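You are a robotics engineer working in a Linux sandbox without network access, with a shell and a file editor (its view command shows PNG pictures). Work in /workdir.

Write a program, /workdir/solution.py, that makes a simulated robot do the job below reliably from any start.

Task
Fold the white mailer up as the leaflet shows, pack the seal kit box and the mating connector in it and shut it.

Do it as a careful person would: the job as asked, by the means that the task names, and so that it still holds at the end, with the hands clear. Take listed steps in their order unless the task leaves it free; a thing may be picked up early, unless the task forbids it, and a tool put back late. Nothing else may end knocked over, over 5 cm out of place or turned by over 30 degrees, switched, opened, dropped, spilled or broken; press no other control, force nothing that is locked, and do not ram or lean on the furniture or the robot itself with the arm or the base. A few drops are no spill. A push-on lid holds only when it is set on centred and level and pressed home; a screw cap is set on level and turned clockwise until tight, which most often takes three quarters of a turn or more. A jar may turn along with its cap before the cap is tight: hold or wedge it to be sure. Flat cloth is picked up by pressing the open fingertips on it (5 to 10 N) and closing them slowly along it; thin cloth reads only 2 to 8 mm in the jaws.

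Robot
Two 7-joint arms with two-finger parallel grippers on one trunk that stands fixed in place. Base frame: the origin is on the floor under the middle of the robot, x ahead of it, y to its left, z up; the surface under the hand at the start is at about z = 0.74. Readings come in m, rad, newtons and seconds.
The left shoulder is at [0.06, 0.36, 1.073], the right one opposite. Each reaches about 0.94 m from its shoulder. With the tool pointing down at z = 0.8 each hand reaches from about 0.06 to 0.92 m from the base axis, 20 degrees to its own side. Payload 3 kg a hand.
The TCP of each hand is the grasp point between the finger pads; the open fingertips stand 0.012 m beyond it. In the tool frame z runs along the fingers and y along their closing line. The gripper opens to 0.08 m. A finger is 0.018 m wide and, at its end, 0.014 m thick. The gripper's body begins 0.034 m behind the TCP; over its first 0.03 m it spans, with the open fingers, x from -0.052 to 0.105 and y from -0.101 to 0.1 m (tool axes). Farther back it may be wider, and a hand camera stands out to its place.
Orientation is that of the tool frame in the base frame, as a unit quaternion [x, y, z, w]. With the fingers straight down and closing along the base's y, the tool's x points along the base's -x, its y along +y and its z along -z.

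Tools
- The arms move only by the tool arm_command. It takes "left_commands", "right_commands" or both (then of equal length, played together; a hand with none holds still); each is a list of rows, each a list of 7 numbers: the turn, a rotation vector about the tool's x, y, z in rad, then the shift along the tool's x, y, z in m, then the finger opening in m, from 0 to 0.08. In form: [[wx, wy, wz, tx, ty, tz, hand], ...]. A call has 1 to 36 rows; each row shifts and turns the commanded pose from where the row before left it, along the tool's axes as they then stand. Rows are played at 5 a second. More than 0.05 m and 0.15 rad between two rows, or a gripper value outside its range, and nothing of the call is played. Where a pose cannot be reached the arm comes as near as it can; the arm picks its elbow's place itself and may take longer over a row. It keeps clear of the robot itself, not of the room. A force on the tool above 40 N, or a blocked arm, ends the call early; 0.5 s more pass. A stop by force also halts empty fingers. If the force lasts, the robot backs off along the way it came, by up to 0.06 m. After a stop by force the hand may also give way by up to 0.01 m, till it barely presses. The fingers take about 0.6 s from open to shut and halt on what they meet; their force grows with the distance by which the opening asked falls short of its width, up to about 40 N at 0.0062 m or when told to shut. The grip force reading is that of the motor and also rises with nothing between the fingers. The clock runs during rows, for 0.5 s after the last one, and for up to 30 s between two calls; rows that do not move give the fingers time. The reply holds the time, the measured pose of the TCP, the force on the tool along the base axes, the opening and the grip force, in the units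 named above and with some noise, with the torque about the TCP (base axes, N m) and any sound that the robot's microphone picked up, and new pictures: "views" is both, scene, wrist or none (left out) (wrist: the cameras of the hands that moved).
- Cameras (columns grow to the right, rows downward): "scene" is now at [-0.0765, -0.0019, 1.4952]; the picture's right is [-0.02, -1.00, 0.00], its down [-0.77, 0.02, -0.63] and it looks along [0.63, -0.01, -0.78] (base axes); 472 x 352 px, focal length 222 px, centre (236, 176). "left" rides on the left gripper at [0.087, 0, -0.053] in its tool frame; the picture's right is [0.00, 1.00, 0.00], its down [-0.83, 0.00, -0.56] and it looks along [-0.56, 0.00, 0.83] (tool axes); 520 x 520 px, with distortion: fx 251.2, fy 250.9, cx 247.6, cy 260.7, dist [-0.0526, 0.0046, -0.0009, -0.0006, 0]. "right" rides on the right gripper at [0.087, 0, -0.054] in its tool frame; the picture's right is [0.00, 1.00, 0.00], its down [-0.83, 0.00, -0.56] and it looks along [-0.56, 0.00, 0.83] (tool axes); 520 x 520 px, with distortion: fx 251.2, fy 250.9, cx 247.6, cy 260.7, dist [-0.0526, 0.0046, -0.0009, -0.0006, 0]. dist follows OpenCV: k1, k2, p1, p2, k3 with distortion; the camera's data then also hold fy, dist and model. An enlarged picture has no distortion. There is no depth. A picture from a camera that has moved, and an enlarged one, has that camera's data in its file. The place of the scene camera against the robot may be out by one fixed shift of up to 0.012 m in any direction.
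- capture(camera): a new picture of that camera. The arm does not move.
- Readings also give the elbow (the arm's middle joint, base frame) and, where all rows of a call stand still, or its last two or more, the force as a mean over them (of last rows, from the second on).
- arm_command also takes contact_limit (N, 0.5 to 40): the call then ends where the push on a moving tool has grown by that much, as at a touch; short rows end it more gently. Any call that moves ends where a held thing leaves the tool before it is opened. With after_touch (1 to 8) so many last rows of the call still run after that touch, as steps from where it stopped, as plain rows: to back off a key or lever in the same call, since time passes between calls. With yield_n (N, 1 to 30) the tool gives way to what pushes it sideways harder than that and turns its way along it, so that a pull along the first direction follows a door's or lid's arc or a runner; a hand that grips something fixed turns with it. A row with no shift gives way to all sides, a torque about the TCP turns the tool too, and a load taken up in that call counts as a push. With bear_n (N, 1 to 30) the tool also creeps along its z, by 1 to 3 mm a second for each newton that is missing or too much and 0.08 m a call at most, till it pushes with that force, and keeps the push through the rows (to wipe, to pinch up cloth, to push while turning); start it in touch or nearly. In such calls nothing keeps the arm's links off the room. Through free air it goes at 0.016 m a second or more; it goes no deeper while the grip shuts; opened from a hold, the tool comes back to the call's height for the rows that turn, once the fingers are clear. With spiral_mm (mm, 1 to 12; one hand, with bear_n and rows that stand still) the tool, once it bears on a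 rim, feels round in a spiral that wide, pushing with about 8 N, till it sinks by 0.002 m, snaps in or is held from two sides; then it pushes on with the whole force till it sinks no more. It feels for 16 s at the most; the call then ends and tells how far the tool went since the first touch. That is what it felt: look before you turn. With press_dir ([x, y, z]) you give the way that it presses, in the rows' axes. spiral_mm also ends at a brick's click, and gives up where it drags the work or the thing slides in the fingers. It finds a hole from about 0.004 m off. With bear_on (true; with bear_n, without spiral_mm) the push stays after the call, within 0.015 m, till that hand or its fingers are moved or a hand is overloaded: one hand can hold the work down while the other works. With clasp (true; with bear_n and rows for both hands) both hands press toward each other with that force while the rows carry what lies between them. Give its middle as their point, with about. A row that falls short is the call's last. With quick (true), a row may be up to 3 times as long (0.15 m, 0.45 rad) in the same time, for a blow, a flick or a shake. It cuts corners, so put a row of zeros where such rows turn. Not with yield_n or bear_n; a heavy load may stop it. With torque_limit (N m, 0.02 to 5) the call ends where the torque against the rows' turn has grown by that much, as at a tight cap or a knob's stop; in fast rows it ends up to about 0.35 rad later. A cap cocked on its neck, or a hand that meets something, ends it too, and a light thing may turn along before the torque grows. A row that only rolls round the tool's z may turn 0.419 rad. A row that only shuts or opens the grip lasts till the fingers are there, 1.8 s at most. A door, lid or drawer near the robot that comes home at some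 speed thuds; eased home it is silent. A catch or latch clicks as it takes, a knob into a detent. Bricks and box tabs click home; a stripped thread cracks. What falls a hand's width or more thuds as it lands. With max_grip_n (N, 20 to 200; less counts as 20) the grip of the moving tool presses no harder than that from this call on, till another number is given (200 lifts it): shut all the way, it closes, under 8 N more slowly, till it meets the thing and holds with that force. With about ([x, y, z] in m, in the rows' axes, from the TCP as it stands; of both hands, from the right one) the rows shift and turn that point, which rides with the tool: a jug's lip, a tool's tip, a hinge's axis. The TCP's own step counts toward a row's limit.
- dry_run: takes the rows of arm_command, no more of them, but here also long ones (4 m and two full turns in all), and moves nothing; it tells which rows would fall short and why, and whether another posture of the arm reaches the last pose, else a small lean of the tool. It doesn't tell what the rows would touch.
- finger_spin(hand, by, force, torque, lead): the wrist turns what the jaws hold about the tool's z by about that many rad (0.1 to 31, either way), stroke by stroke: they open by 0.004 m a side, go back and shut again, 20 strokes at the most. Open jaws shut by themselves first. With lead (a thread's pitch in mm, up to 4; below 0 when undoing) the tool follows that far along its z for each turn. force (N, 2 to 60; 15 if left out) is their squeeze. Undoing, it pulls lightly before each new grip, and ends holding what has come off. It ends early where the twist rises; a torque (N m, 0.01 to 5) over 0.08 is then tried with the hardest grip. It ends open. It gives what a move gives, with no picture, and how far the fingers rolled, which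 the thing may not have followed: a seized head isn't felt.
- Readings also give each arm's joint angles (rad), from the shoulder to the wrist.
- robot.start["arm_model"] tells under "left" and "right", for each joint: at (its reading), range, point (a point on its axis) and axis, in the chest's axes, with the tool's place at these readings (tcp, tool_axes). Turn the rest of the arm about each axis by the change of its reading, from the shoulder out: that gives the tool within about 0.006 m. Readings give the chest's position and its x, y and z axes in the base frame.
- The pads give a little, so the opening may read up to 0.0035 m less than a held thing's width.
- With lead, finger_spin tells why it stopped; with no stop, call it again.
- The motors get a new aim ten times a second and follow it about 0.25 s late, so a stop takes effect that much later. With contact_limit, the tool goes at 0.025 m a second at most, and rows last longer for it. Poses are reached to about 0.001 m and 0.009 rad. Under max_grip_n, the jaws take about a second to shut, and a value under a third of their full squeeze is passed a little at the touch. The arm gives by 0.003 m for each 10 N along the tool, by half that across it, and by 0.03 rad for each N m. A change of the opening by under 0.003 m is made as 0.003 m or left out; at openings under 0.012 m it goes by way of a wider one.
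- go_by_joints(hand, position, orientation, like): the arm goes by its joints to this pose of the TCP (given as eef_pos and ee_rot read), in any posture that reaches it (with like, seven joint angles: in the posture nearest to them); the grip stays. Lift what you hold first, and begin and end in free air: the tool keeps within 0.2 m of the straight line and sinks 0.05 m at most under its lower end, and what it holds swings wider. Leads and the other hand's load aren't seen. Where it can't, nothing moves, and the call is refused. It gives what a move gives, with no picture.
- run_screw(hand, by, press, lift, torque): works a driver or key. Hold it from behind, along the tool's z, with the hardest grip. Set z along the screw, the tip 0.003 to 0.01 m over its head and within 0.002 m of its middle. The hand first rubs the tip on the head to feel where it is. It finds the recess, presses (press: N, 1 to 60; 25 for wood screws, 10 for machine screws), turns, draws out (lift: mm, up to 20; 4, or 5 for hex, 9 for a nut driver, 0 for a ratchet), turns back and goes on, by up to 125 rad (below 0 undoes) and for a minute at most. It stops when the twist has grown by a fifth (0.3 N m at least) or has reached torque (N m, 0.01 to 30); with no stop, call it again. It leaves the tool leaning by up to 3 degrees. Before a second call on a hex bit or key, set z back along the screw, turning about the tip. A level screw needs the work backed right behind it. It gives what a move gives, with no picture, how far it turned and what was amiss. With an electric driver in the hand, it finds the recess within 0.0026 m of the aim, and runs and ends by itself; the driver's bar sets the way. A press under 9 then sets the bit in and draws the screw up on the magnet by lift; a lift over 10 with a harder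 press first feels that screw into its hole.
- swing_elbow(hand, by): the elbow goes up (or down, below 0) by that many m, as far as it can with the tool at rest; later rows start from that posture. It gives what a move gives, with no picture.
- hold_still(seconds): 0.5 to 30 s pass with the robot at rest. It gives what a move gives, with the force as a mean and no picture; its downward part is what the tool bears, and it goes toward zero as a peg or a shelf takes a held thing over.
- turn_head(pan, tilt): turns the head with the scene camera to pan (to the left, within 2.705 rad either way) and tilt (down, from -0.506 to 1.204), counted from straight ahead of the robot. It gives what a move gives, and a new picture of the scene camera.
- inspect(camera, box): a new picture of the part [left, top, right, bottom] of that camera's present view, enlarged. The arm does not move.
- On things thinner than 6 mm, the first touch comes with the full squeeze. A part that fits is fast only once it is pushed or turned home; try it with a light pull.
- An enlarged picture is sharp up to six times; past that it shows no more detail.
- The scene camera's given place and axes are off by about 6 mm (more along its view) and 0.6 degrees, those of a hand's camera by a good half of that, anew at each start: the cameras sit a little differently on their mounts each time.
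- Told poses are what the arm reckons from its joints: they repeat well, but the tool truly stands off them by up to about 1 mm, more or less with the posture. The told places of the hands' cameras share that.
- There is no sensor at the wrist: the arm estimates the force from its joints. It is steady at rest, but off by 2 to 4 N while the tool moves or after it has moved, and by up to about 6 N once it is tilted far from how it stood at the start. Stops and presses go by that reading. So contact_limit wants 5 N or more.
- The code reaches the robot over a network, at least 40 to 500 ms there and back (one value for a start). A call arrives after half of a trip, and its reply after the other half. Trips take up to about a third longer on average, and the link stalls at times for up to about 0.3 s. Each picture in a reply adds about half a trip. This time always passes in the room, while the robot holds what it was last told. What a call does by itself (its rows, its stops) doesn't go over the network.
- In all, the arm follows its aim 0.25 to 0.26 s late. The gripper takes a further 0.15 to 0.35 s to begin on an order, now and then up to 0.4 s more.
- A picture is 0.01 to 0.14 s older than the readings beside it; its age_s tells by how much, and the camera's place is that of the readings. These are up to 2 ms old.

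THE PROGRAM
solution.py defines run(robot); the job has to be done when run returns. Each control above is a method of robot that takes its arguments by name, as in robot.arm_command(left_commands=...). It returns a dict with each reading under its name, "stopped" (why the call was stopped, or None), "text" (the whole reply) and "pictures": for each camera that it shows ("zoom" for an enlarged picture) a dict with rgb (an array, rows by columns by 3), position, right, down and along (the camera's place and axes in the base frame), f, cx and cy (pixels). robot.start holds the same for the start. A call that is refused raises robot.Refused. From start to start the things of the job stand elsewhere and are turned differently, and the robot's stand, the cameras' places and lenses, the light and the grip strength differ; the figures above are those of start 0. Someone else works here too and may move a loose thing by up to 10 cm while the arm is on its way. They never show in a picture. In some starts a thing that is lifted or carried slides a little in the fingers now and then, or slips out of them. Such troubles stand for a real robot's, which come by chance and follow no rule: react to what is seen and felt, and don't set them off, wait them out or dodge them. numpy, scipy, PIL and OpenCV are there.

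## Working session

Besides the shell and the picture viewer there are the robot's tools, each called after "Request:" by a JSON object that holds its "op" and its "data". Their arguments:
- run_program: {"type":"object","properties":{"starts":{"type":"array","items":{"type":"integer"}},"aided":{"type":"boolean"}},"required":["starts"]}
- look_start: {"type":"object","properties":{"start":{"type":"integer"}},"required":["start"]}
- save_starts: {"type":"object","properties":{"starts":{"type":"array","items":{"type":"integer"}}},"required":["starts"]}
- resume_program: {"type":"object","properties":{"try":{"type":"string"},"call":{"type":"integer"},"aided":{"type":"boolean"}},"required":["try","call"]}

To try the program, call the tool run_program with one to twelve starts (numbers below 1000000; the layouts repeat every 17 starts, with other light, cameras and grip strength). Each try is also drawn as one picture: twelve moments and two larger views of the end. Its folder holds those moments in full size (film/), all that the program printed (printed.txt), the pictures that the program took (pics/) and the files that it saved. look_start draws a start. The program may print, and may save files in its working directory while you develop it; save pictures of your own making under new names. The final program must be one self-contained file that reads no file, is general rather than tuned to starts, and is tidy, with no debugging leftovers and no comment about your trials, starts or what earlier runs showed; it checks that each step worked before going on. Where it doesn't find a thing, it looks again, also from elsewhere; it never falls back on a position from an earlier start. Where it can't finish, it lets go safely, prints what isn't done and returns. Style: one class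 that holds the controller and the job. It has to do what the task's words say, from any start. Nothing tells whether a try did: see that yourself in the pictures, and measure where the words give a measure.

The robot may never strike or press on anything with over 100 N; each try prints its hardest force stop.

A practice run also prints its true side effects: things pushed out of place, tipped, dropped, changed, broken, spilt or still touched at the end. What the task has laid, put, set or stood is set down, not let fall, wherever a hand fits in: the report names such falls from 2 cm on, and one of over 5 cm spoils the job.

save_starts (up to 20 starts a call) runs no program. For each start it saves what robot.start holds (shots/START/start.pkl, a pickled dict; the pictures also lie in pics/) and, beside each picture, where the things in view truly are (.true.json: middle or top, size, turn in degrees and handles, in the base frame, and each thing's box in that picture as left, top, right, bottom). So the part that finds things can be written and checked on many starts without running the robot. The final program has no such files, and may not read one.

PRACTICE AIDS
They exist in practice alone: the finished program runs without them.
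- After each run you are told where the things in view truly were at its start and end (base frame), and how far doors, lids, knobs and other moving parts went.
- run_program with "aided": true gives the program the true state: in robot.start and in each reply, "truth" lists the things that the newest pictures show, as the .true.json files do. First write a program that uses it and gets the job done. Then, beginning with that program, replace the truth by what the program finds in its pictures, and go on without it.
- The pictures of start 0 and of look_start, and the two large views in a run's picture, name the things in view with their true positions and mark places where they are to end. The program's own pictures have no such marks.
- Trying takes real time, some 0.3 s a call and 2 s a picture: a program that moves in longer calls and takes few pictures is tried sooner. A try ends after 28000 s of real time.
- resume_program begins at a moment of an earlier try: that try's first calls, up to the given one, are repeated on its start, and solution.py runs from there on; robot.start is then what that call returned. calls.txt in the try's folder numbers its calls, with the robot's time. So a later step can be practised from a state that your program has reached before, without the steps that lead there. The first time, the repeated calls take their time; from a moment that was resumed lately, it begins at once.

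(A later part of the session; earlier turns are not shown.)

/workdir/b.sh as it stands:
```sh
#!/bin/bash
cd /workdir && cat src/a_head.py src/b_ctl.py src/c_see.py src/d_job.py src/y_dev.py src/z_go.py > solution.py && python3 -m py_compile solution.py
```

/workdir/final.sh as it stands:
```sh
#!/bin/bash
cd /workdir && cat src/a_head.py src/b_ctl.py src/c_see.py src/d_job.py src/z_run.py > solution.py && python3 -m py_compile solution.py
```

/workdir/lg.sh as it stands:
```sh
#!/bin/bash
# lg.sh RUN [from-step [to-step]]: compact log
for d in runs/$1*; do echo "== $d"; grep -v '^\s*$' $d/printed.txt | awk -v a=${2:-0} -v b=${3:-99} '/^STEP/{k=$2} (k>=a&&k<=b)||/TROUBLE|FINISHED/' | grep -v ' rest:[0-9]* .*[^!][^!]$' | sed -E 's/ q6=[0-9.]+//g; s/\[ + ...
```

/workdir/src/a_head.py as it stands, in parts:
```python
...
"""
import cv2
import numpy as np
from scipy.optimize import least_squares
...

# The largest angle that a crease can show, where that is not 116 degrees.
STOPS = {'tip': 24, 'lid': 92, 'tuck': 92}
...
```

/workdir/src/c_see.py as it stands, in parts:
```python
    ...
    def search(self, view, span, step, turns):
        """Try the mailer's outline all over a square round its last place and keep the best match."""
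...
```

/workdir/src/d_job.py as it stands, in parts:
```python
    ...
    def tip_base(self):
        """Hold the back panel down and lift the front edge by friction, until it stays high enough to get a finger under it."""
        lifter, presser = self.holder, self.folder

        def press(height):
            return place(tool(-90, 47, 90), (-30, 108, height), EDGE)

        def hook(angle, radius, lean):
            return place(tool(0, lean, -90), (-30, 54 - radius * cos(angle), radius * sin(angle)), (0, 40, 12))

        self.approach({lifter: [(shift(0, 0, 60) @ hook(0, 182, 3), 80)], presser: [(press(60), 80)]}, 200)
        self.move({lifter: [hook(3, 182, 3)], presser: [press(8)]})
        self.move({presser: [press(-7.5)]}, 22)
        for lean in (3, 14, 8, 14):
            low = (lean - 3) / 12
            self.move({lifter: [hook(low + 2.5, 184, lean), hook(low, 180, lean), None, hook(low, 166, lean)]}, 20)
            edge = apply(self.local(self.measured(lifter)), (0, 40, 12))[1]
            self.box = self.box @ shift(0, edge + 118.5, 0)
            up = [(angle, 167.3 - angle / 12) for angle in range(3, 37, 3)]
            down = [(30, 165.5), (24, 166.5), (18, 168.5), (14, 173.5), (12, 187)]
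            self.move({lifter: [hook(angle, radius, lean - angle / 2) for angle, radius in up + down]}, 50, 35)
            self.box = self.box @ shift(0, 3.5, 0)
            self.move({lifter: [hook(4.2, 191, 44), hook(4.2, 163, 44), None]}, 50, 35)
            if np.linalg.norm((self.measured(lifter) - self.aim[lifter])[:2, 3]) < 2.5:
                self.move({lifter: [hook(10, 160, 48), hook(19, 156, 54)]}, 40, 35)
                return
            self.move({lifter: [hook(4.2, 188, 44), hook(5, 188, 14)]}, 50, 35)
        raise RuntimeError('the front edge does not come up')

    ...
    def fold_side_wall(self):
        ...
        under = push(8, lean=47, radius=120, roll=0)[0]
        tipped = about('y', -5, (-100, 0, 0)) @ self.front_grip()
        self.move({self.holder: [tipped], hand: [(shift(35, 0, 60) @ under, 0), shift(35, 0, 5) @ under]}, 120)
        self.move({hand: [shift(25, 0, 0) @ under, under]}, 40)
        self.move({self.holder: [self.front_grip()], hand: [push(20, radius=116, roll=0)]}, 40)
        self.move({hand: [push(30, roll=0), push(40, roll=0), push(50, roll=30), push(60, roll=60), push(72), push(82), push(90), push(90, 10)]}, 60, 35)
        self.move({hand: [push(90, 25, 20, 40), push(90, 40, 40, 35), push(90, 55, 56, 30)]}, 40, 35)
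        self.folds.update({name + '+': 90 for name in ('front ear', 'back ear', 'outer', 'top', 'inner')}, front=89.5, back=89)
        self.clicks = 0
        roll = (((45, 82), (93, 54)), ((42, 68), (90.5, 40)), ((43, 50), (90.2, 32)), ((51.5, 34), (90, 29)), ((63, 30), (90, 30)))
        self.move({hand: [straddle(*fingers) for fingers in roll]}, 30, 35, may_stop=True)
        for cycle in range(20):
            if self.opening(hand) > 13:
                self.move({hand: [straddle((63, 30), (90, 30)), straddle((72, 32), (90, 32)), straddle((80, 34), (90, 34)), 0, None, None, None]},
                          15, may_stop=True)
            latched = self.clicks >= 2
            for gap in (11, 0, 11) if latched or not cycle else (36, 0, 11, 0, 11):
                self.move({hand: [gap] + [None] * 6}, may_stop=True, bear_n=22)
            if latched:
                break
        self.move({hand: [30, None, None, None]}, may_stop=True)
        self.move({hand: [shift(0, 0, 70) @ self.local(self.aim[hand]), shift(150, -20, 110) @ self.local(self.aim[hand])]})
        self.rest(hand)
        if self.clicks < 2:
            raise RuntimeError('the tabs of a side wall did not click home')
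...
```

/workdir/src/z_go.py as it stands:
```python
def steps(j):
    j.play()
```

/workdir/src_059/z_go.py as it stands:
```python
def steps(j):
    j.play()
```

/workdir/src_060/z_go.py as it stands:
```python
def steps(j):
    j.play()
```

```bash
cd /workdir && ./b.sh && echo ok
```

```text
ok
```

Request:
{"op": "run_program", "data": {"starts": [21,38], "aided": true}}

```text
start 21: the program ran to its end; ended at 915 s after 282 calls; force stops 0; side effects: none; picture: runs/063_start21/film.png
truly, at the start (base frame, m): white mailer middle [0.644, -0.057, 0.741], turned -144.0 degrees; seal kit box middle [0.654, 0.279, 0.749], turned 156.0 degrees; white mailer inside top [0.646, -0.06, 0.743], turned -144.0 degrees; mating connector middle [0.588, -0.332, 0.75], turned 102.0 degrees; white mailer right lid wing middle [0.662, -0.255, 0.741], turned to 0.0 degrees (shut 90.0, open 0.0); white mailer right back ear middle [0.605, -0.189, 0.741], turned to 0.0 degrees (shut 90.0, open 0.0); white mailer right inner wall middle [0.488, -0.169, 0.741], turned to 0.0 degrees (shut 90.0, open 0.0); white mailer right wall top middle [0.517, -0.149, 0.741], turned to 0.0 degrees (shut 90.0, open 0.0); white mailer right outer wall middle [0.546, -0.128, 0.741], turned to -0.0 degrees (shut 90.0, open 0.0); white mailer lid middle [0.744, -0.196, 0.741], turned to -0.0 degrees (shut 90.0, open 0.0); white mailer front wall middle [0.593, 0.013, 0.741], turned to 0.0 degrees (shut 90.0, open 0.0); white mailer back wall middle [0.695, -0.127, 0.741], turned to -0.0 degrees (shut 90.0, open 0.0); white mailer left front ear middle [0.682, 0.076, 0.741], turned to -0.0 degrees (shut 90.0, open 0.0); white mailer tuck flap middle [0.792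, -0.261, 0.741], turned to -0.0 degrees (shut 90.0, open 0.0); white mailer right front ear middle [0.506, -0.051, 0.741], turned to -0.0 degrees (shut 90.0, open 0.0); white mailer left lid wing middle [0.826, -0.136, 0.741], turned to 0.0 degrees (shut 90.0, open 0.0)
truly, at the end (base frame, m): white mailer middle [0.583, 0.004, 0.741], turned -175.0 degrees; seal kit box middle [0.6, 0.002, 0.752], turned 95.0 degrees; white mailer inside top [0.583, 0.0, 0.743], turned -175.0 degrees; white mailer front wall middle [0.578, 0.058, 0.774], turned to 89.2 degrees (shut 90.0, open 0.0); white mailer tuck flap middle [0.578, 0.055, 0.773], turned to 88.2 degrees (shut 90.0, open 0.0); white mailer back wall middle [0.587, -0.049, 0.774], turned to 91.2 degrees (shut 90.0, open 0.0); white mailer right front ear middle [0.495, 0.027, 0.773], turned to 89.5 degrees (shut 90.0, open 0.0); white mailer right wall top middle [0.498, -0.003, 0.807], turned to 88.9 degrees (shut 90.0, open 0.0); white mailer right lid wing middle [0.51, -0.004, 0.78], turned to 98.6 degrees (shut 90.0, open 0.0); white mailer right outer wall middle [0.494, -0.004, 0.774], turned to 89.6 degrees (shut 90.0, open 0.0); white mailer right inner wall middle [0.502, -0.003, 0.775], turned to 90.5 degrees (shut 90.0, open 0.0); white mailer lid middle [0.583, 0.004, 0.804], turned to 91.4 degrees (shut 90.0, open 0.0); white mailer left front ear middle [0.665, 0.041, 0.773], turned to 89.5 degrees (shut 90.0, open 0.0); white mailer left wall top middle [0.668, 0.011, 0.807], turned to 90.1 degrees (shut 90.0, open 0.0); white mailer left lid wing middle [0.656, 0.009, 0.78], turned to 97.9 degrees (shut 90.0, open 0.0); white mailer left inner wall middle [0.664, 0.011, 0.775], turned to 89.3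 degrees (shut 90.0, open 0.0)
truly, parts that move: white mailer right lid wing turns from 90 (shut) to 0 (open) degrees: 0 at the start, 0 to 164.7 on the way, 98.6 at the end; white mailer right back ear turns from 90 (shut) to 0 (open) degrees: 0 at the start, -1.2 to 147.6 on the way, 89.5 at the end; white mailer right inner wall turns from 90 (shut) to 0 (open) degrees: 0 at the start, 0 to 121.9 on the way, 90.5 at the end; white mailer right wall top turns from 90 (shut) to 0 (open) degrees: 0 at the start, -0.1 to 90.3 on the way, 88.9 at the end; white mailer right outer wall turns from 90 (shut) to 0 (open) degrees: -0 at the start, -0 to 90.4 on the way, 89.6 at the end; white mailer lid turns from 90 (shut) to 0 (open) degrees: -0 at the start, -4.5 to 91.4 on the way, 91.4 at the end; white mailer front wall turns from 90 (shut) to 0 (open) degrees: 0 at the start, -0.5 to 130.5 on the way, 89.2 at the end; white mailer back wall turns from 90 (shut) to 0 (open) degrees: -0 at the start, -0 to 138.2 on the way, 91.2 at the end

start 38: the program ran to its end; ended at 797 s after 255 calls; force stops 0; side effects: none; picture: runs/063_start38/film.png
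truly, at the start (base frame, m): white mailer middle [0.644, -0.057, 0.741], turned -144.0 degrees; seal kit box middle [0.654, 0.279, 0.749], turned 156.0 degrees; white mailer inside top [0.646, -0.06, 0.743], turned -144.0 degrees; mating connector middle [0.588, -0.332, 0.75], turned 102.0 degrees; white mailer right back ear middle [0.605, -0.189, 0.741], turned to 0.0 degrees (shut 90.0, open 0.0); white mailer right lid wing middle [0.662, -0.255, 0.741], turned to 0.0 degrees (shut 90.0, open 0.0); white mailer right inner wall middle [0.488, -0.169, 0.741], turned to 0.0 degrees (shut 90.0, open 0.0); white mailer right wall top middle [0.517, -0.149, 0.741], turned to 0.0 degrees (shut 90.0, open 0.0); white mailer right outer wall middle [0.546, -0.128, 0.741], turned to -0.0 degrees (shut 90.0, open 0.0); white mailer left front ear middle [0.682, 0.076, 0.741], turned to -0.0 degrees (shut 90.0, open 0.0); white mailer back wall middle [0.695, -0.127, 0.741], turned to -0.0 degrees (shut 90.0, open 0.0); white mailer lid middle [0.744, -0.196, 0.741], turned to -0.0 degrees (shut 90.0, open 0.0); white mailer front wall middle [0.593, 0.013, 0.741], turned to 0.0 degrees (shut 90.0, open 0.0); white mailer right front ear middle [0.506, -0.051, 0.741], turned to -0.0 degrees (shut 90.0, open 0.0); white mailer tuck flap middle [0.792, -0.261, 0.741], turned to -0.0 degrees (shut 90.0, open 0.0); white mailer left outer wall middle [0.742, 0.014, 0.741], turned to -0.0 degrees (shut 90.0, open 0.0)
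truly, at the end (base frame, m): white mailer middle [0.581, -0.002, 0.741], turned -174.0 degrees; seal kit box middle [0.597, 0.001, 0.752], turned 96.0 degrees; white mailer inside top [0.582, -0.006, 0.743], turned -174.0 degrees; white mailer front wall middle [0.576, 0.052, 0.774], turned to 89.2 degrees (shut 90.0, open 0.0); white mailer back wall middle [0.586, -0.055, 0.774], turned to 91.2 degrees (shut 90.0, open 0.0); white mailer tuck flap middle [0.576, 0.049, 0.773], turned to 88.2 degrees (shut 90.0, open 0.0); white mailer right wall top middle [0.496, -0.01, 0.807], turned to 88.3 degrees (shut 90.0, open 0.0); white mailer right front ear middle [0.493, 0.02, 0.773], turned to 89.5 degrees (shut 90.0, open 0.0); white mailer right lid wing middle [0.508, -0.01, 0.78], turned to 97.8 degrees (shut 90.0, open 0.0); white mailer right outer wall middle [0.493, -0.011, 0.774], turned to 89.6 degrees (shut 90.0, open 0.0); white mailer right inner wall middle [0.5, -0.01, 0.775], turned to 91.0 degrees (shut 90.0, open 0.0); white mailer lid middle [0.581, -0.002, 0.804], turned to 91.4 degrees (shut 90.0, open 0.0); white mailer left front ear middle [0.663, 0.037, 0.773], turned to 89.5 degrees (shut 90.0, open 0.0); white mailer left wall top middle [0.666, 0.006, 0.807], turned to 89.5 degrees (shut 90.0, open 0.0); white mailer left lid wing middle [0.655, 0.004, 0.78], turned to 97.5 degrees (shut 90.0, open 0.0); white mailer left inner wall middle [0.662, 0.006, 0.775], turned to 89.9 degrees (shut 90.0, open 0.0)
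truly, parts that move: white mailer right back ear turns from 90 (shut) to 0 (open) degrees: 0 at the start, -1.3 to 143.6 on the way, 89.5 at the end; white mailer right lid wing turns from 90 (shut) to 0 (open) degrees: 0 at the start, -1.5 to 163.4 on the way, 97.8 at the end; white mailer right inner wall turns from 90 (shut) to 0 (open) degrees: 0 at the start, 0 to 121.9 on the way, 91 at the end; white mailer right wall top turns from 90 (shut) to 0 (open) degrees: 0 at the start, 0 to 90.1 on the way, 88.3 at the end; white mailer right outer wall turns from 90 (shut) to 0 (open) degrees: -0 at the start, -0 to 90.4 on the way, 89.6 at the end; white mailer left front ear turns from 90 (shut) to 0 (open) degrees: -0 at the start, -0 to 152.5 on the way, 89.5 at the end; white mailer back wall turns from 90 (shut) to 0 (open) degrees: -0 at the start, -0 to 138.1 on the way, 91.2 at the end; white mailer lid turns from 90 (shut) to 0 (open) degrees: -0 at the start, -4.7 to 91.4 on the way, 91.4 at the end
```

```bash
cd /workdir; ./final.sh; grep -hE "^==|Trouble|TROUBLE|FINISHED|hand scan|agree fit|^table" runs/063_start21/printed.txt runs/063_start38/printed.txt | cut -c1-190; for s in 21 38; do grep -h "^#.*look" runs/063_start$s/printed.txt | awk '{print $3":"$4}' | tr '\n' ' '; echo; done; grep -h "spot" runs/063_*/printed.txt | cut -c1-130
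```

```text
table 489 977 off(-0.6,-0.3,0.0) {'scene': array([ 0.1,  0.1,  0.1,  7.5, -2.2,  9.1]), 'left': array([ 0. , -0.2, -0.1, -3.1,  0.8, -3.1]), 'right': array([-0. , -0.4, -0.1,  0.4, -1.1, -5.
Trouble in raising the front wall: the front wall is not in the grip
Trouble in raising the front wall: the front wall is not in the grip
  hand scan lid 93 -> 92 [37, 37, 40, 41, 42, 44, 55, 60, 60]
FINISHED
table 484 976 off(-1.8,-0.9,-0.1) {'scene': array([ 0.1,  0.8, -0.8,  2.5, -1.2, 11.2]), 'left': array([-0.1, -0.1,  0.2, -0.7,  6.4,  7.3]), 'right': array([ 0. , -0.3, -0.1, -2.3,  0.1, -0
  hand scan lid 88 -> 92 [35, 35, 37, 38, 39, 40, 45, 49, 49]
FINISHED
survey:0.95/399 s0:0.95/399 s1:0.95/399 lay_out:0.95/397 s2:0.95/397 s2:0.95/397 s2:0.96/462 s3:0.88/500 s4*:0.72/295 s4*:0.85/272 s4:0.75/421 s5*:0.85/290 s5*:0.84/279 s5:0.80/311 s6:0.81/311 s7:0.82/311 s8:0.74/363 s9*:0.81/233 s9:0.72/310 s10:0.84/234 shut:0.78/209 s11:0.78/209 
survey:0.96/399 s0:0.96/399 s1:0.95/399 lay_out:0.96/397 s2:0.96/462 s3:0.89/502 s4*:0.72/293 s4*:0.86/262 s4:0.78/422 s5*:0.83/290 s5*:0.84/275 s5:0.80/312 s6:0.81/312 s7:0.81/312 s8:0.76/341 s9*:0.81/230 s9:0.70/285 s10:0.86/228 shut:0.82/179 s11:0.82/180 
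#15 spot seal kit box scene [655.2 276.3] [ 1.2 -2.7  4.4] (0.749, 0, array([-204.8, -266.7]))
#18 spot seal kit box left [657.7 276.9] [ 3.7 -2.1 -0.5] (0.749, 0, array([-204.8, -266.7]))
#29 spot seal kit box scene [587.  419.1] [ 2.  -2.9  3.7] (0.749, 0, array([-232.3, -423. ]))
#30 spot mating connector scene [ 591.4 -329.4] [ 3.4  2.6 -5. ] (0.75, 0, array([205.4, 190.9]))
#33 spot mating connector right [ 591.9 -330.2] [ 3.9  1.8 -1. ] (0.75, 0, array([205.4, 190.9]))
#44 spot mating connector scene [ 588.  -416.2] [ 3.   1.8 -4.4] (0.75, 0, array([258.1, 259. ]))
#194 spot seal kit box scene [587.1 419. ] [ 2.1 -3.   3.6] (0.749, 0, array([-401.7,    1.6]))
#197 spot seal kit box left [588.7 421.7] [ 3.7 -0.3  0.2] (0.749, 0, array([-401.7,    1.6]))
#208 spot seal kit box left [590.1  35.7] [ 5.1 -0.3  1.1] (0.752, 0, array([-15.7,   1.1]))
#212 spot mating connector scene [ 588.4 -416.4] [ 3.4  1.6 -5.2] (0.75, 0, array([438.3,   0.4]))
#215 spot mating connector right [ 588.9 -416.9] [ 3.9  1.1 -0.5] (0.75, 0, array([438.3,   0.4]))
#226 spot mating connector right [581.4 -10.2] [4.4 0.8 0.2] (0.753, 0, array([31.3, -7. ]))
#15 spot seal kit box scene [653.5 274.8] [-0.5 -4.2  4.5] (0.749, 0, array([-207.1, -266.8]))
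#18 spot seal kit box left [661.  278.7] [ 7.  -0.3 -0.1] (0.749, 0, array([-207.1, -266.8]))
#29 spot seal kit box scene [577.2 416.7] [ 0.2 -4.3  3.1] (0.749, 0, array([-228., -427.]))
#30 spot mating connector scene [ 591.7 -331.2] [ 3.7  0.8 -7.5] (0.75, 0, array([204.6, 189.4]))
#33 spot mating connector right [ 591.7 -331.7] [ 3.7  0.3 -1.3] (0.75, 0, array([204.6, 189.4]))
#45 spot mating connector scene [ 584.1 -419.1] [ 4.1 -0.1 -5.7] (0.75, 0, array([262.1, 255.2]))
#167 spot seal kit box scene [577.2 416.6] [ 0.2 -4.4  3.1] (0.749, 0, array([-401.8,    3.1]))
#170 spot seal kit box left [584.1 423.3] [7.1 2.3 0.3] (0.749, 0, array([-401.8,    3.1]))
#181 spot seal kit box left [586.   38.4] [10.   1.4  0.2] (0.752, 0, array([-17.8,  -1.6]))
#185 spot mating connector scene [ 584.  -419.1] [ 4.  -0.1 -5.6] (0.75, 0, array([438.7,  -3.7]))
#188 spot mating connector right [ 583.9 -419.8] [ 3.9 -0.8 -0.3] (0.75, 0, array([438.7,  -3.7]))
#199 spot mating connector right [574.9 -12.1] [ 3.9 -0.1 -0.1] (0.753, 0, array([31.6, -7.5]))
```

```bash
cd /workdir && W=175 ./lg.sh 063_start21 2 2 | grep -v "lay_out\|withdraw\|lift" | head -50; W=175 ./lg.sh 063_start38 2 2 | grep -v "lay_out\|withdraw\|lift" | head -12
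```

```text
== runs/063_start21
STEP 2 raising the front wall call 45 t=70
 #52 [99] tip_base:671 l: e=[-2 0 0] F=[0 0 -1] g=79.9 z=62.3 r: e=[0 -1 1] F=[1 -1 5] g=79.5 z=67.2 | off(0.5,-0.6,0.3)
 agree approach 0.95/257
 #54 [101] tip_base:672 l: e=[-2 0 0] F=[-1 0 0] g=79.9 z=12.1 r: e=[-1 -1 1] F=[1 0 4] g=79.5 z=15.1 | off(0.5,-0.6,0.3)
 #55 [102] tip_base:673 r: e=[-2 -1 10] F=[1 1 23] g=79.5 z=9.3 | off(0.5,-0.6,0.3)
 #56 [105] tip_base:676 l: e=[-2 -4 1] F=[-1 -6 1] g=79.9 z=3.2 | off(0.4,2.4,-0.3)
 #57 [110] tip_base:681 l: e=[-2 0 1] F=[0 2 0] g=79.9 z=38.0 | off(0.4,3.2,0.2)
 #58 [113] tip_base:683 l: e=[-2 0 1] F=[1 0 1] g=79.9 z=41.1 | off(0.4,-0.3,0.2)
 #59 [115] tip_base:685 l: e=[-1 0 2] F=[1 0 -2] g=79.9 z=84.9 | off(0.4,-0.3,0.2)
 #60 [118] fold_front_wall:702 l: e=[-1 0 1] F=[0 0 -1] g=0.0 z=90.0 | off(0.4,-0.3,0.2)
Trouble in raising the front wall: the front wall is not in the grip
#64 look7 s2 0.95/397 moved=0.5 at=[578.7 73.6] -177 off(0.6,-0.7,0.0) back=0/nan tip=-0/nan front=-0/0 | 
 #65 [134] tip_base:671 l: e=[-2 0 1] F=[0 0 -1] g=79.9 z=62.9 r: e=[0 -1 0] F=[1 0 4] g=79.5 z=67.0 | off(0.4,-0.8,0.2)
 agree approach 0.94/260
 #67 [136] tip_base:672 l: e=[-2 -1 2] F=[1 2 1] g=79.9 z=13.4 r: e=[-1 -1 2] F=[1 1 5] g=79.5 z=16.2 | off(0.4,-0.8,0.2)
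 #68 [137] tip_base:673 r: e=[-3 -1 10] F=[1 0 24] g=79.5 z=9.5 | off(0.4,-0.8,0.2)
 #69 [140] tip_base:676 l: e=[-2 -4 1] F=[-2 -6 1] g=79.9 z=3.3 | off(0.6,2.5,0.3)
 #70 [145] tip_base:681 l: e=[-2 0 2] F=[-1 2 0] g=79.9 z=38.4 | off(0.7,1.9,0.2)
 #71 [148] tip_base:683 l: e=[-1 -1 1] F=[1 0 1] g=79.9 z=41.2 | off(0.7,-1.6,0.2)
 #72 [150] tip_base:685 l: e=[-2 -1 2] F=[-1 2 -2] g=79.9 z=85.2 | off(0.7,-1.6,0.2)
 #73 [153] fold_front_wall:702 l: e=[-1 -1 1] F=[2 0 0] g=0.0 z=89.9 | off(0.7,-1.6,0.2)
Trouble in raising the front wall: the front wall is not in the grip
#78 look9 s2 0.95/397 moved=1.0 at=[578.9 68.6] -177 off(0.6,-0.9,0.2) back=0/0 tip=-0/nan front=-0/-0 | 
 #79 [171] tip_base:671 l: e=[0 0 0] F=[1 1 0] g=79.9 z=62.3 r: e=[0 -1 1] F=[2 -1 4] g=79.5 z=67.5 | off(0.6,-0.8,0.3)
 agree approach 0.94/261
 #81 [173] tip_base:672 l: e=[-1 0 0] F=[0 1 0] g=79.9 z=11.2 r: e=[-1 -1 2] F=[1 0 4] g=79.5 z=16.5 | off(0.6,-0.8,0.3)
 #82 [174] tip_base:673 r: e=[-3 -1 10] F=[3 -1 22] g=79.5 z=9.3 | off(0.6,-0.8,0.3)
 #83 [177] tip_base:676 l: e=[-1 -5 0] F=[1 -9 3] g=79.9 z=2.4 | off(0.5,1.5,0.4)
 #84 [182] tip_base:681 l: e=[0 0 0] F=[0 2 1] g=79.9 z=36.9 | tip=4 off(0.3,4.9,0.0) tilt=5
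 #85 [186] tip_base:683 l: e=[0 -1 1] F=[1 1 -1] g=79.9 z=40.4 | tip=7 off(0.3,2.1,-0.1) tilt=7
 #86 [189] tip_base:685 l: e=[-1 0 0] F=[1 -1 -1] g=79.9 z=83.1 | tip=19 off(0.5,4.8,-0.1) tilt=19
 #87 [192] fold_front_wall:702 l: e=[0 0 0] F=[-1 1 -1] g=2.6 z=88.5 | bw=30 fw=5 off(0.3,9.5,-0.4) tilt=31
 #88 [194] fold_front_wall:704 r: e=[-1 0 1] F=[1 -1 3] g=79.5 z=204.9 | fw=8 lid=5 tip=22 off(0.5,11.8,-0.2) tilt=27
 #90 [202] fold_front_wall:706 l: e=[0 0 1] F=[-1 3 3] g=2.2 z=41.9 | bw=10 fw=130 off(0.2,-0.2,0.6)
 #92 [231] fold_front_wall:709 l: e=[-1 -1 1] F=[1 2 7] g=2.2 z=54.2 | bw=9 fw=79 off(0.2,-0.2,-0.2)
 #93 [235] carry:643 l: e=[-1 -1 1] F=[-1 1 8] g=2.2 z=53.7 | bw=8 fw=78 off(-4.2,44.3,66.7)
 #94 [238] fold_front_wall:711 l: e=[0 0 0] F=[0 0 1] g=40.3 z=122.3 | fw=76 tip=8 off(-1.3,0.7,0.2) tilt=8
#97 look11 s2 0.96/462 moved=1.2 at=[584.6 20.3] -110 off(-0.6,-0.1,0.2) tilt=8 back=0/nan tip=8/nan front=76/76 | fw=76
FINISHED
== runs/063_start38
STEP 2 raising the front wall call 46 t=63
 #53 [93] tip_base:671 l: e=[0 0 0] F=[1 0 0] g=79.9 z=62.1 r: e=[0 0 0] F=[0 4 0] g=79.9 z=66.8 | off(-0.8,-2.4,0.0)
 agree approach 0.95/258
 #55 [95] tip_base:672 l: e=[-1 0 0] F=[1 -1 0] g=79.9 z=11.6 r: e=[0 1 0] F=[-2 3 0] g=79.9 z=14.2 | off(-0.8,-2.4,0.0)
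 #56 [96] tip_base:673 r: e=[-3 0 10] F=[0 2 22] g=79.9 z=9.1 | off(-0.8,-2.4,0.0)
 #57 [98] tip_base:676 l: e=[-1 -3 1] F=[0 -8 1] g=79.9 z=3.1 | off(-0.7,3.8,-0.2)
 #58 [103] tip_base:681 l: e=[0 1 1] F=[0 1 -1] g=79.9 z=37.4 | bw=6 off(-0.7,4.5,0.0) tilt=6
 #59 [106] tip_base:683 l: e=[0 -1 1] F=[2 -4 0] g=79.9 z=40.5 | bw=7 off(-0.9,1.1,-0.3) tilt=7
 #60 [108] tip_base:685 l: e=[0 0 1] F=[3 -3 0] g=79.9 z=84.4 | bw=20 fw=3 off(-1.2,4.4,-0.4) tilt=20
 #61 [111] fold_front_wall:702 l: e=[0 -1 1] F=[3 -3 0] g=2.4 z=90.1 | bw=31 fw=6 off(-0.9,9.3,0.1) tilt=31
 #62 [113] fold_front_wall:704 r: e=[0 1 0] F=[-1 2 0] g=79.9 z=204.0 | bw=22 fw=8 lid=5 off(-0.7,12.9,-0.1) tilt=28
```

```bash
cd /workdir && python3 - <<'E'
import glob,re
for f in sorted(glob.glob('runs/05[4-9]*/printed.txt')+glob.glob('runs/06*/printed.txt')):
    L=[l for l in open(f) if ' tip_base:' in l]
    out=[]
    for i,l in enumerate(L):
        m=re.search(r'tip_base:\d+ (\w): e=\[(.*?)\] F=\[(.*?)\] g=(\S+) z=(\S+)',l)
        if m and l.count(' e=')==1 and float(m[5])<16 and int(m[3].split()[2])<12 and i+2<len(L) and float(re.search(r'z=(\S+)',L[i+1])[1])>25 and abs(int(m[2].split()[1]))>=0 and 'F=' in l and float(m[5])!=0:
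            t=[re.search(r'tilt=(\d+)',x) for x in L[i+1:i+4]]
            out.append(f"{m[1]} z={m[5]} ey={m[2].split()[1]} Fy={m[3].split()[1]} Fz={m[3].split()[2]} tilt={[x and int(x[1]) or 0 for x in t]}")
    if out: print(f[5:-12],' | '.join(out))
E
```

```text
060_start0 l z=2.4 ey=-5 Fy=-9 Fz=2 tilt=[6, 7, 20]
060_start1 l z=2.7 ey=-5 Fy=-10 Fz=4 tilt=[5, 7, 19]
060_start10 l z=2.6 ey=-5 Fy=-9 Fz=3 tilt=[5, 7, 20]
060_start13 r z=2.7 ey=-5 Fy=-12 Fz=2 tilt=[3, 5, 17]
060_start15 r z=2.3 ey=-6 Fy=-13 Fz=4 tilt=[3, 6, 18]
060_start16 l z=2.6 ey=-6 Fy=-12 Fz=6 tilt=[3, 5, 18]
060_start8 l z=2.3 ey=-5 Fy=-8 Fz=1 tilt=[6, 7, 20]
060_start9 l z=3.6 ey=-5 Fy=-14 Fz=6 tilt=[3, 3, 3] | l z=13.5 ey=-5 Fy=-11 Fz=2 tilt=[8, 8, 20]
063_start21 l z=3.2 ey=-4 Fy=-6 Fz=1 tilt=[0, 0, 0] | l z=3.3 ey=-4 Fy=-6 Fz=1 tilt=[0, 0, 0] | l z=2.4 ey=-5 Fy=-9 Fz=3 tilt=[5, 7, 19]
063_start38 l z=3.1 ey=-3 Fy=-8 Fz=1 tilt=[6, 7, 20]
```

```bash
cd /workdir && python3 - <<'E'
def sub(f,a,b,n=1):
    s=open(f).read(); assert s.count(a)==n,(f,a,s.count(a)); open(f,'w').write(s.replace(a,b))
sub('src/a_head.py',"import cv2\n","from itertools import cycle, islice\n\nimport cv2\n")
sub('src/a_head.py',"# The largest angle that a crease","# Ways to catch the blank's edge, taken in turn: the hand's lean, and the angle about the back crease at which the finger comes in.\nHOOKS = ((3, 0), (14, 0.8), (3, -0.3), (8, 0.2))\n\n# The largest angle that a crease")
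sub('src/b_ctl.py',"        self.clicks = 0\n","        self.hooks = cycle(HOOKS)\n        self.clicks = 0\n")
sub('src/d_job.py','''        for lean in (3, 14, 8, 14):
            low = (lean - 3) / 12
''','''        for lean, low in islice(self.hooks, len(HOOKS)):
''')
sub('src/d_job.py',"for cycle in range(20):","for stroke in range(20):")
sub('src/d_job.py',"if latched or not cycle else","if latched or not stroke else")
E
python3 res.py 063_start21 2 2; cat src/z_go.py | cut -c1-80; cat res.py
```

```text
runs/063_start21 call 45
def steps(j):
    j.play(2, 2, 'gASVYhMAAAAAAAB9lCiMA2JveJSMFm51bXB5Ll9jb3JlLm11bHRpYXJyYXmUjA
"""res.py RUN_DIR STEP [LAST]: make z_go.py resume at that step."""
import sys, pickle, base64, glob, numpy as np
d=glob.glob(f'runs/{sys.argv[1]}*')[0]; k=int(sys.argv[2]); last=int(sys.argv[3]) if len(sys.argv)>3 else 99
raw=open(f'{d}/state{k:02d}.pkl','rb').read()
open('src/z_go.py','w').write(f"def steps(j):\n    j.play({k}, {last}, {base64.b64encode(raw).decode()!r})\n")
print(d, 'call', pickle.loads(raw)['n'])
```

```bash
cd /workdir && cat > variant.sh <<'E'
#!/bin/bash
cd /workdir && python3 res.py $1 2 2 && sed -i "s/^def steps(j):/def steps(j):\n    j.hooks = cycle(HOOKS[$2:] + HOOKS[:$2])/" src/z_go.py && ./b.sh
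E
chmod +x variant.sh; ./variant.sh 063_start21 1
```

```text
runs/063_start21 call 45
```

Request:
{"op": "resume_program", "data": {"try": "063_start21", "call": 45, "aided": true}}

```text
start 21: the program ran to its end; ended at 210 s after 41 calls; force stops 0; side effects: none; picture: runs/064_start21/film.png
truly, at the start (base frame, m): white mailer middle [0.644, -0.057, 0.741], turned -144.0 degrees; seal kit box middle [0.654, 0.279, 0.749], turned 156.0 degrees; white mailer inside top [0.646, -0.06, 0.743], turned -144.0 degrees; mating connector middle [0.588, -0.332, 0.75], turned 102.0 degrees; white mailer right lid wing middle [0.662, -0.255, 0.741], turned to 0.0 degrees (shut 90.0, open 0.0); white mailer right back ear middle [0.605, -0.189, 0.741], turned to 0.0 degrees (shut 90.0, open 0.0); white mailer right inner wall middle [0.488, -0.169, 0.741], turned to 0.0 degrees (shut 90.0, open 0.0); white mailer right wall top middle [0.517, -0.149, 0.741], turned to 0.0 degrees (shut 90.0, open 0.0); white mailer right outer wall middle [0.546, -0.128, 0.741], turned to -0.0 degrees (shut 90.0, open 0.0); white mailer lid middle [0.744, -0.196, 0.741], turned to -0.0 degrees (shut 90.0, open 0.0); white mailer front wall middle [0.593, 0.013, 0.741], turned to 0.0 degrees (shut 90.0, open 0.0); white mailer back wall middle [0.695, -0.127, 0.741], turned to -0.0 degrees (shut 90.0, open 0.0); white mailer left front ear middle [0.682, 0.076, 0.741], turned to -0.0 degrees (shut 90.0, open 0.0); white mailer tuck flap middle [0.792, -0.261, 0.741], turned to -0.0 degrees (shut 90.0, open 0.0); white mailer right front ear middle [0.506, -0.051, 0.741], turned to -0.0 degrees (shut 90.0, open 0.0); white mailer left lid wing middle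 [0.826, -0.136, 0.741], turned to 0.0 degrees (shut 90.0, open 0.0)
truly, at the end (base frame, m): white mailer middle [0.585, 0.02, 0.75], turned -110.0 degrees; seal kit box middle [0.585, 0.422, 0.749], turned -180.0 degrees; white mailer inside top [0.589, 0.019, 0.751], turned -110.0 degrees; mating connector middle [0.585, -0.418, 0.75], turned 90.0 degrees; white mailer left front ear middle [0.569, 0.141, 0.789], turned to 0.0 degrees (shut 90.0, open 0.0); white mailer right inner wall middle [0.521, -0.161, 0.75], turned to -0.0 degrees (shut 90.0, open 0.0); white mailer right wall top middle [0.533, -0.128, 0.75], turned to -0.0 degrees (shut 90.0, open 0.0); white mailer left inner wall middle [0.649, 0.201, 0.75], turned to -0.0 degrees (shut 90.0, open 0.0); white mailer left wall top middle [0.637, 0.168, 0.75], turned to -0.0 degrees (shut 90.0, open 0.0); white mailer right front ear middle [0.496, -0.064, 0.789], turned to 0.0 degrees (shut 90.0, open 0.0); white mailer left outer wall middle [0.625, 0.134, 0.75], turned to 0.2 degrees (shut 90.0, open 0.0); white mailer right outer wall middle [0.544, -0.094, 0.75], turned to 0.1 degrees (shut 90.0, open 0.0); white mailer right back ear middle [0.628, -0.111, 0.742], turned to 0.0 degrees (shut 90.0, open 0.0); white mailer front wall middle [0.533, 0.039, 0.79], turned to 77.6 degrees (shut 90.0, open 0.0); white mailer right lid wing middle [0.712, -0.132, 0.742], turned to 0.0 degrees (shut 90.0, open 0.0); white mailer left back ear middle [0.701, 0.094, 0.742], turned to 0.2 degrees (shut 90.0, open 0.0)
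truly, parts that move: white mailer right lid wing turns from 90 (shut) to 0 (open) degrees: 0 at the start, 0 to 0 on the way, 0 at the end; white mailer right back ear turns from 90 (shut) to 0 (open) degrees: 0 at the start, 0 to 0 on the way, 0 at the end; white mailer right inner wall turns from 90 (shut) to 0 (open) degrees: 0 at the start, 0 to 0 on the way, -0 at the end; white mailer right wall top turns from 90 (shut) to 0 (open) degrees: 0 at the start, 0 to 0 on the way, -0 at the end; white mailer right outer wall turns from 90 (shut) to 0 (open) degrees: -0 at the start, -0 to 0.8 on the way, 0.1 at the end; white mailer lid turns from 90 (shut) to 0 (open) degrees: -0 at the start, -0.2 to 4.5 on the way, -0.2 at the end; white mailer front wall turns from 90 (shut) to 0 (open) degrees: 0 at the start, 0 to 130.6 on the way, 77.6 at the end; white mailer back wall turns from 90 (shut) to 0 (open) degrees: -0 at the start, -0 to 30.8 on the way, 8.9 at the end
```

```bash
cd /workdir && W=150 ./lg.sh 064 2 2 | grep "tip_base\|Trouble\|front_wall:70[0-9]" | tail -n +4 | head -24; ./variant.sh 063_start21 2
```

```text
 #58 [107] tip_base:681 l: e=[0 -1 2] F=[1 -3 4] g=79.9 z=13.8 | off(0.5,-0.9,0.1)
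 #59 [112] tip_base:686 l: e=[0 0 0] F=[0 1 2] g=79.9 z=44.6 | off(0.5,-5.8,0.1)
 #60 [115] tip_base:688 l: e=[0 0 1] F=[0 -1 1] g=79.9 z=40.5 | off(0.2,-9.2,0.4)
 #61 [117] tip_base:690 l: e=[0 -1 1] F=[0 0 -1] g=79.9 z=83.7 | off(0.2,-9.2,0.4)
 #62 [120] fold_front_wall:707 l: e=[1 0 0] F=[0 0 -1] g=0.0 z=89.0 | off(0.2,-9.2,0.4)
Trouble in raising the front wall: the front wall is not in the grip
 #68 [137] tip_base:677 l: e=[0 0 0] F=[-1 3 0] g=79.9 z=62.1 r: e=[-1 -2 1] F=[3 2 3] g=79.5 z=67.3 | off(0.4,-0.8,0.4)
 #70 [139] tip_base:678 l: e=[0 0 0] F=[0 0 0] g=79.9 z=11.6 r: e=[-1 -1 1] F=[0 -2 3] g=79.5 z=15.5 | off(0.4,-0.8,0.4)
 #71 [141] tip_base:679 r: e=[-3 -2 10] F=[1 0 25] g=79.5 z=9.3 | off(0.4,-0.8,0.4)
 #72 [143] tip_base:681 l: e=[0 -5 1] F=[0 -10 3] g=79.9 z=2.2 | off(0.5,1.2,0.4)
 #73 [148] tip_base:686 l: e=[1 0 0] F=[0 3 0] g=79.9 z=37.1 | tip=6 off(0.3,3.8,0.1) tilt=6
 #74 [151] tip_base:688 l: e=[0 0 1] F=[0 -2 0] g=79.9 z=40.7 | tip=7 off(0.1,0.6,0.3) tilt=7
 #75 [154] tip_base:690 l: e=[0 0 1] F=[1 0 0] g=79.9 z=83.8 | fw=3 tip=20 off(0.2,3.3,0.3) tilt=20
 #76 [157] fold_front_wall:707 l: e=[0 -1 0] F=[-2 -1 0] g=2.6 z=88.6 | bw=31 fw=5 off(0.3,8.0,0.0) tilt=31
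 #77 [159] fold_front_wall:709 r: e=[0 0 0] F=[1 1 3] g=79.5 z=203.9 | fw=8 lid=4 tip=22 off(0.5,10.7,-0.1) tilt=27
runs/063_start21 call 45
```

Request:
{"op": "resume_program", "data": {"try": "063_start21", "call": 45, "aided": true}}

```text
start 21: the program ran to its end; ended at 172 s after 27 calls; force stops 0; side effects: none; picture: runs/065_start21/film.png
truly, at the start (base frame, m): white mailer middle [0.644, -0.057, 0.741], turned -144.0 degrees; seal kit box middle [0.654, 0.279, 0.749], turned 156.0 degrees; white mailer inside top [0.646, -0.06, 0.743], turned -144.0 degrees; mating connector middle [0.588, -0.332, 0.75], turned 102.0 degrees; white mailer right lid wing middle [0.662, -0.255, 0.741], turned to 0.0 degrees (shut 90.0, open 0.0); white mailer right back ear middle [0.605, -0.189, 0.741], turned to 0.0 degrees (shut 90.0, open 0.0); white mailer right inner wall middle [0.488, -0.169, 0.741], turned to 0.0 degrees (shut 90.0, open 0.0); white mailer right wall top middle [0.517, -0.149, 0.741], turned to 0.0 degrees (shut 90.0, open 0.0); white mailer right outer wall middle [0.546, -0.128, 0.741], turned to -0.0 degrees (shut 90.0, open 0.0); white mailer lid middle [0.744, -0.196, 0.741], turned to -0.0 degrees (shut 90.0, open 0.0); white mailer front wall middle [0.593, 0.013, 0.741], turned to 0.0 degrees (shut 90.0, open 0.0); white mailer back wall middle [0.695, -0.127, 0.741], turned to -0.0 degrees (shut 90.0, open 0.0); white mailer left front ear middle [0.682, 0.076, 0.741], turned to -0.0 degrees (shut 90.0, open 0.0); white mailer tuck flap middle [0.792, -0.261, 0.741], turned to -0.0 degrees (shut 90.0, open 0.0); white mailer right front ear middle [0.506, -0.051, 0.741], turned to -0.0 degrees (shut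 90.0, open 0.0); white mailer left lid wing middle [0.826, -0.136, 0.741], turned to 0.0 degrees (shut 90.0, open 0.0)
truly, at the end (base frame, m): white mailer middle [0.586, 0.019, 0.75], turned -110.0 degrees; seal kit box middle [0.585, 0.422, 0.749], turned -180.0 degrees; white mailer inside top [0.59, 0.018, 0.751], turned -110.0 degrees; mating connector middle [0.585, -0.418, 0.75], turned 90.0 degrees; white mailer right inner wall middle [0.52, -0.161, 0.75], turned to -0.0 degrees (shut 90.0, open 0.0); white mailer left front ear middle [0.571, 0.14, 0.789], turned to 0.0 degrees (shut 90.0, open 0.0); white mailer right wall top middle [0.532, -0.128, 0.75], turned to -0.0 degrees (shut 90.0, open 0.0); white mailer left inner wall middle [0.651, 0.2, 0.75], turned to -0.0 degrees (shut 90.0, open 0.0); white mailer left wall top middle [0.639, 0.167, 0.75], turned to 0.0 degrees (shut 90.0, open 0.0); white mailer right front ear middle [0.496, -0.064, 0.789], turned to 0.0 degrees (shut 90.0, open 0.0); white mailer right outer wall middle [0.544, -0.094, 0.75], turned to -0.0 degrees (shut 90.0, open 0.0); white mailer left outer wall middle [0.627, 0.133, 0.75], turned to 0.3 degrees (shut 90.0, open 0.0); white mailer right back ear middle [0.628, -0.112, 0.742], turned to 0.0 degrees (shut 90.0, open 0.0); white mailer front wall middle [0.533, 0.038, 0.79], turned to 77.4 degrees (shut 90.0, open 0.0); white mailer right lid wing middle [0.712, -0.134, 0.742], turned to 0.0 degrees (shut 90.0, open 0.0); white mailer left back ear middle [0.702, 0.093, 0.742], turned to 0.1 degrees (shut 90.0, open 0.0)
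truly, parts that move: white mailer right lid wing turns from 90 (shut) to 0 (open) degrees: 0 at the start, 0 to 0 on the way, 0 at the end; white mailer right back ear turns from 90 (shut) to 0 (open) degrees: 0 at the start, 0 to 0 on the way, 0 at the end; white mailer right inner wall turns from 90 (shut) to 0 (open) degrees: 0 at the start, 0 to 0 on the way, -0 at the end; white mailer right wall top turns from 90 (shut) to 0 (open) degrees: 0 at the start, 0 to 0 on the way, -0 at the end; white mailer right outer wall turns from 90 (shut) to 0 (open) degrees: -0 at the start, -0 to 0.8 on the way, -0 at the end; white mailer lid turns from 90 (shut) to 0 (open) degrees: -0 at the start, -0.1 to 4.6 on the way, -0.1 at the end; white mailer front wall turns from 90 (shut) to 0 (open) degrees: 0 at the start, 0 to 130.3 on the way, 77.4 at the end; white mailer back wall turns from 90 (shut) to 0 (open) degrees: -0 at the start, -0 to 31.1 on the way, 8.9 at the end
```

```bash
cd /workdir && W=150 ./lg.sh 065 2 2 | grep "tip_base\|Trouble\|front_wall:70[0-9]" | tail -n +4 | head -24
```

```text
 #58 [107] tip_base:681 l: e=[0 -5 1] F=[0 -10 4] g=79.9 z=2.6 | off(0.2,1.1,0.3)
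 #59 [112] tip_base:686 l: e=[0 0 0] F=[-1 2 0] g=79.9 z=36.8 | bw=6 off(0.2,3.8,0.1) tilt=6
 #60 [115] tip_base:688 l: e=[0 0 0] F=[0 0 -1] g=79.9 z=39.8 | bw=7 off(0,0.3,0.0) tilt=7
 #61 [117] tip_base:690 l: e=[0 0 1] F=[0 0 0] g=79.9 z=84.3 | bw=20 off(-0.1,3.3,0.2) tilt=20
 #62 [120] fold_front_wall:707 l: e=[0 -1 1] F=[-1 -2 -1] g=2.6 z=89.2 | bw=31 fw=5 off(0.0,8.0,0) tilt=31
 #63 [122] fold_front_wall:709 r: e=[-1 0 0] F=[1 0 3] g=79.5 z=203.8 | bw=22 fw=8 lid=5 off(-0.2,11.4,-0.2) tilt=28
```

```bash
cd /workdir && python3 - <<'E'
def sub(f,a,b,n=1):
    s=open(f).read(); assert s.count(a)==n,(f,a,s.count(a)); open(f,'w').write(s.replace(a,b))
sub('src/a_head.py',"from itertools import cycle, islice\n\nimport cv2\n","import cv2\n")
sub('src/a_head.py',"# Ways to catch the blank's edge, taken in turn: the hand's lean, and the angle about the back crease at which the finger comes in.\nHOOKS = ((3, 0), (14, 0.8), (3, -0.3), (8, 0.2))\n\n","")
sub('src/b_ctl.py',"        self.hooks = cycle(HOOKS)\n","")
sub('src/d_job.py',"        for lean, low in islice(self.hooks, len(HOOKS)):\n","        for lean, low in ((3, -0.3), (14, 0.9), (8, 0.4), (14, 0.9)):\n")
E
printf 'def steps(j):\n    j.play()\n' > src/z_go.py; ./final.sh && cp solution.py sol_066.py && diff <(cat runs/062_start20/solution.py) solution.py
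```

```text
655a656,660
>     def back_wall_station(self):
>         """The lid points away from the robot; on a distant table it is turned toward the folding hand, to stay in reach."""
>         side = SIDE[self.holder]
>         return self.station(-90 - side * np.interp(self.edge, (380, 490), (0, 20)), 450, 300, 20 * side)
> 
669,670c674
<         for lean in (3, 14, 8, 14):
<             low = (lean - 3) / 12
---
>         for lean, low in ((3, -0.3), (14, 0.9), (8, 0.4), (14, 0.9)):
705c709
<         self.carry(upright(80), self.station(-90, 450, 300, 20 * SIDE[self.holder]))
---
>         self.carry(upright(80), self.back_wall_station())
723c727
<         self.bring(self.station(-90, 450, 300, 20 * SIDE[self.holder]))
---
>         self.bring(self.back_wall_station())
821c825
<         for cycle in range(20):
---
>         for stroke in range(20):
826c830
<             for gap in (11, 0, 11) if latched or not cycle else (36, 0, 11, 0, 11):
---
>             for gap in (11, 0, 11) if latched or not stroke else (36, 0, 11, 0, 11):
```

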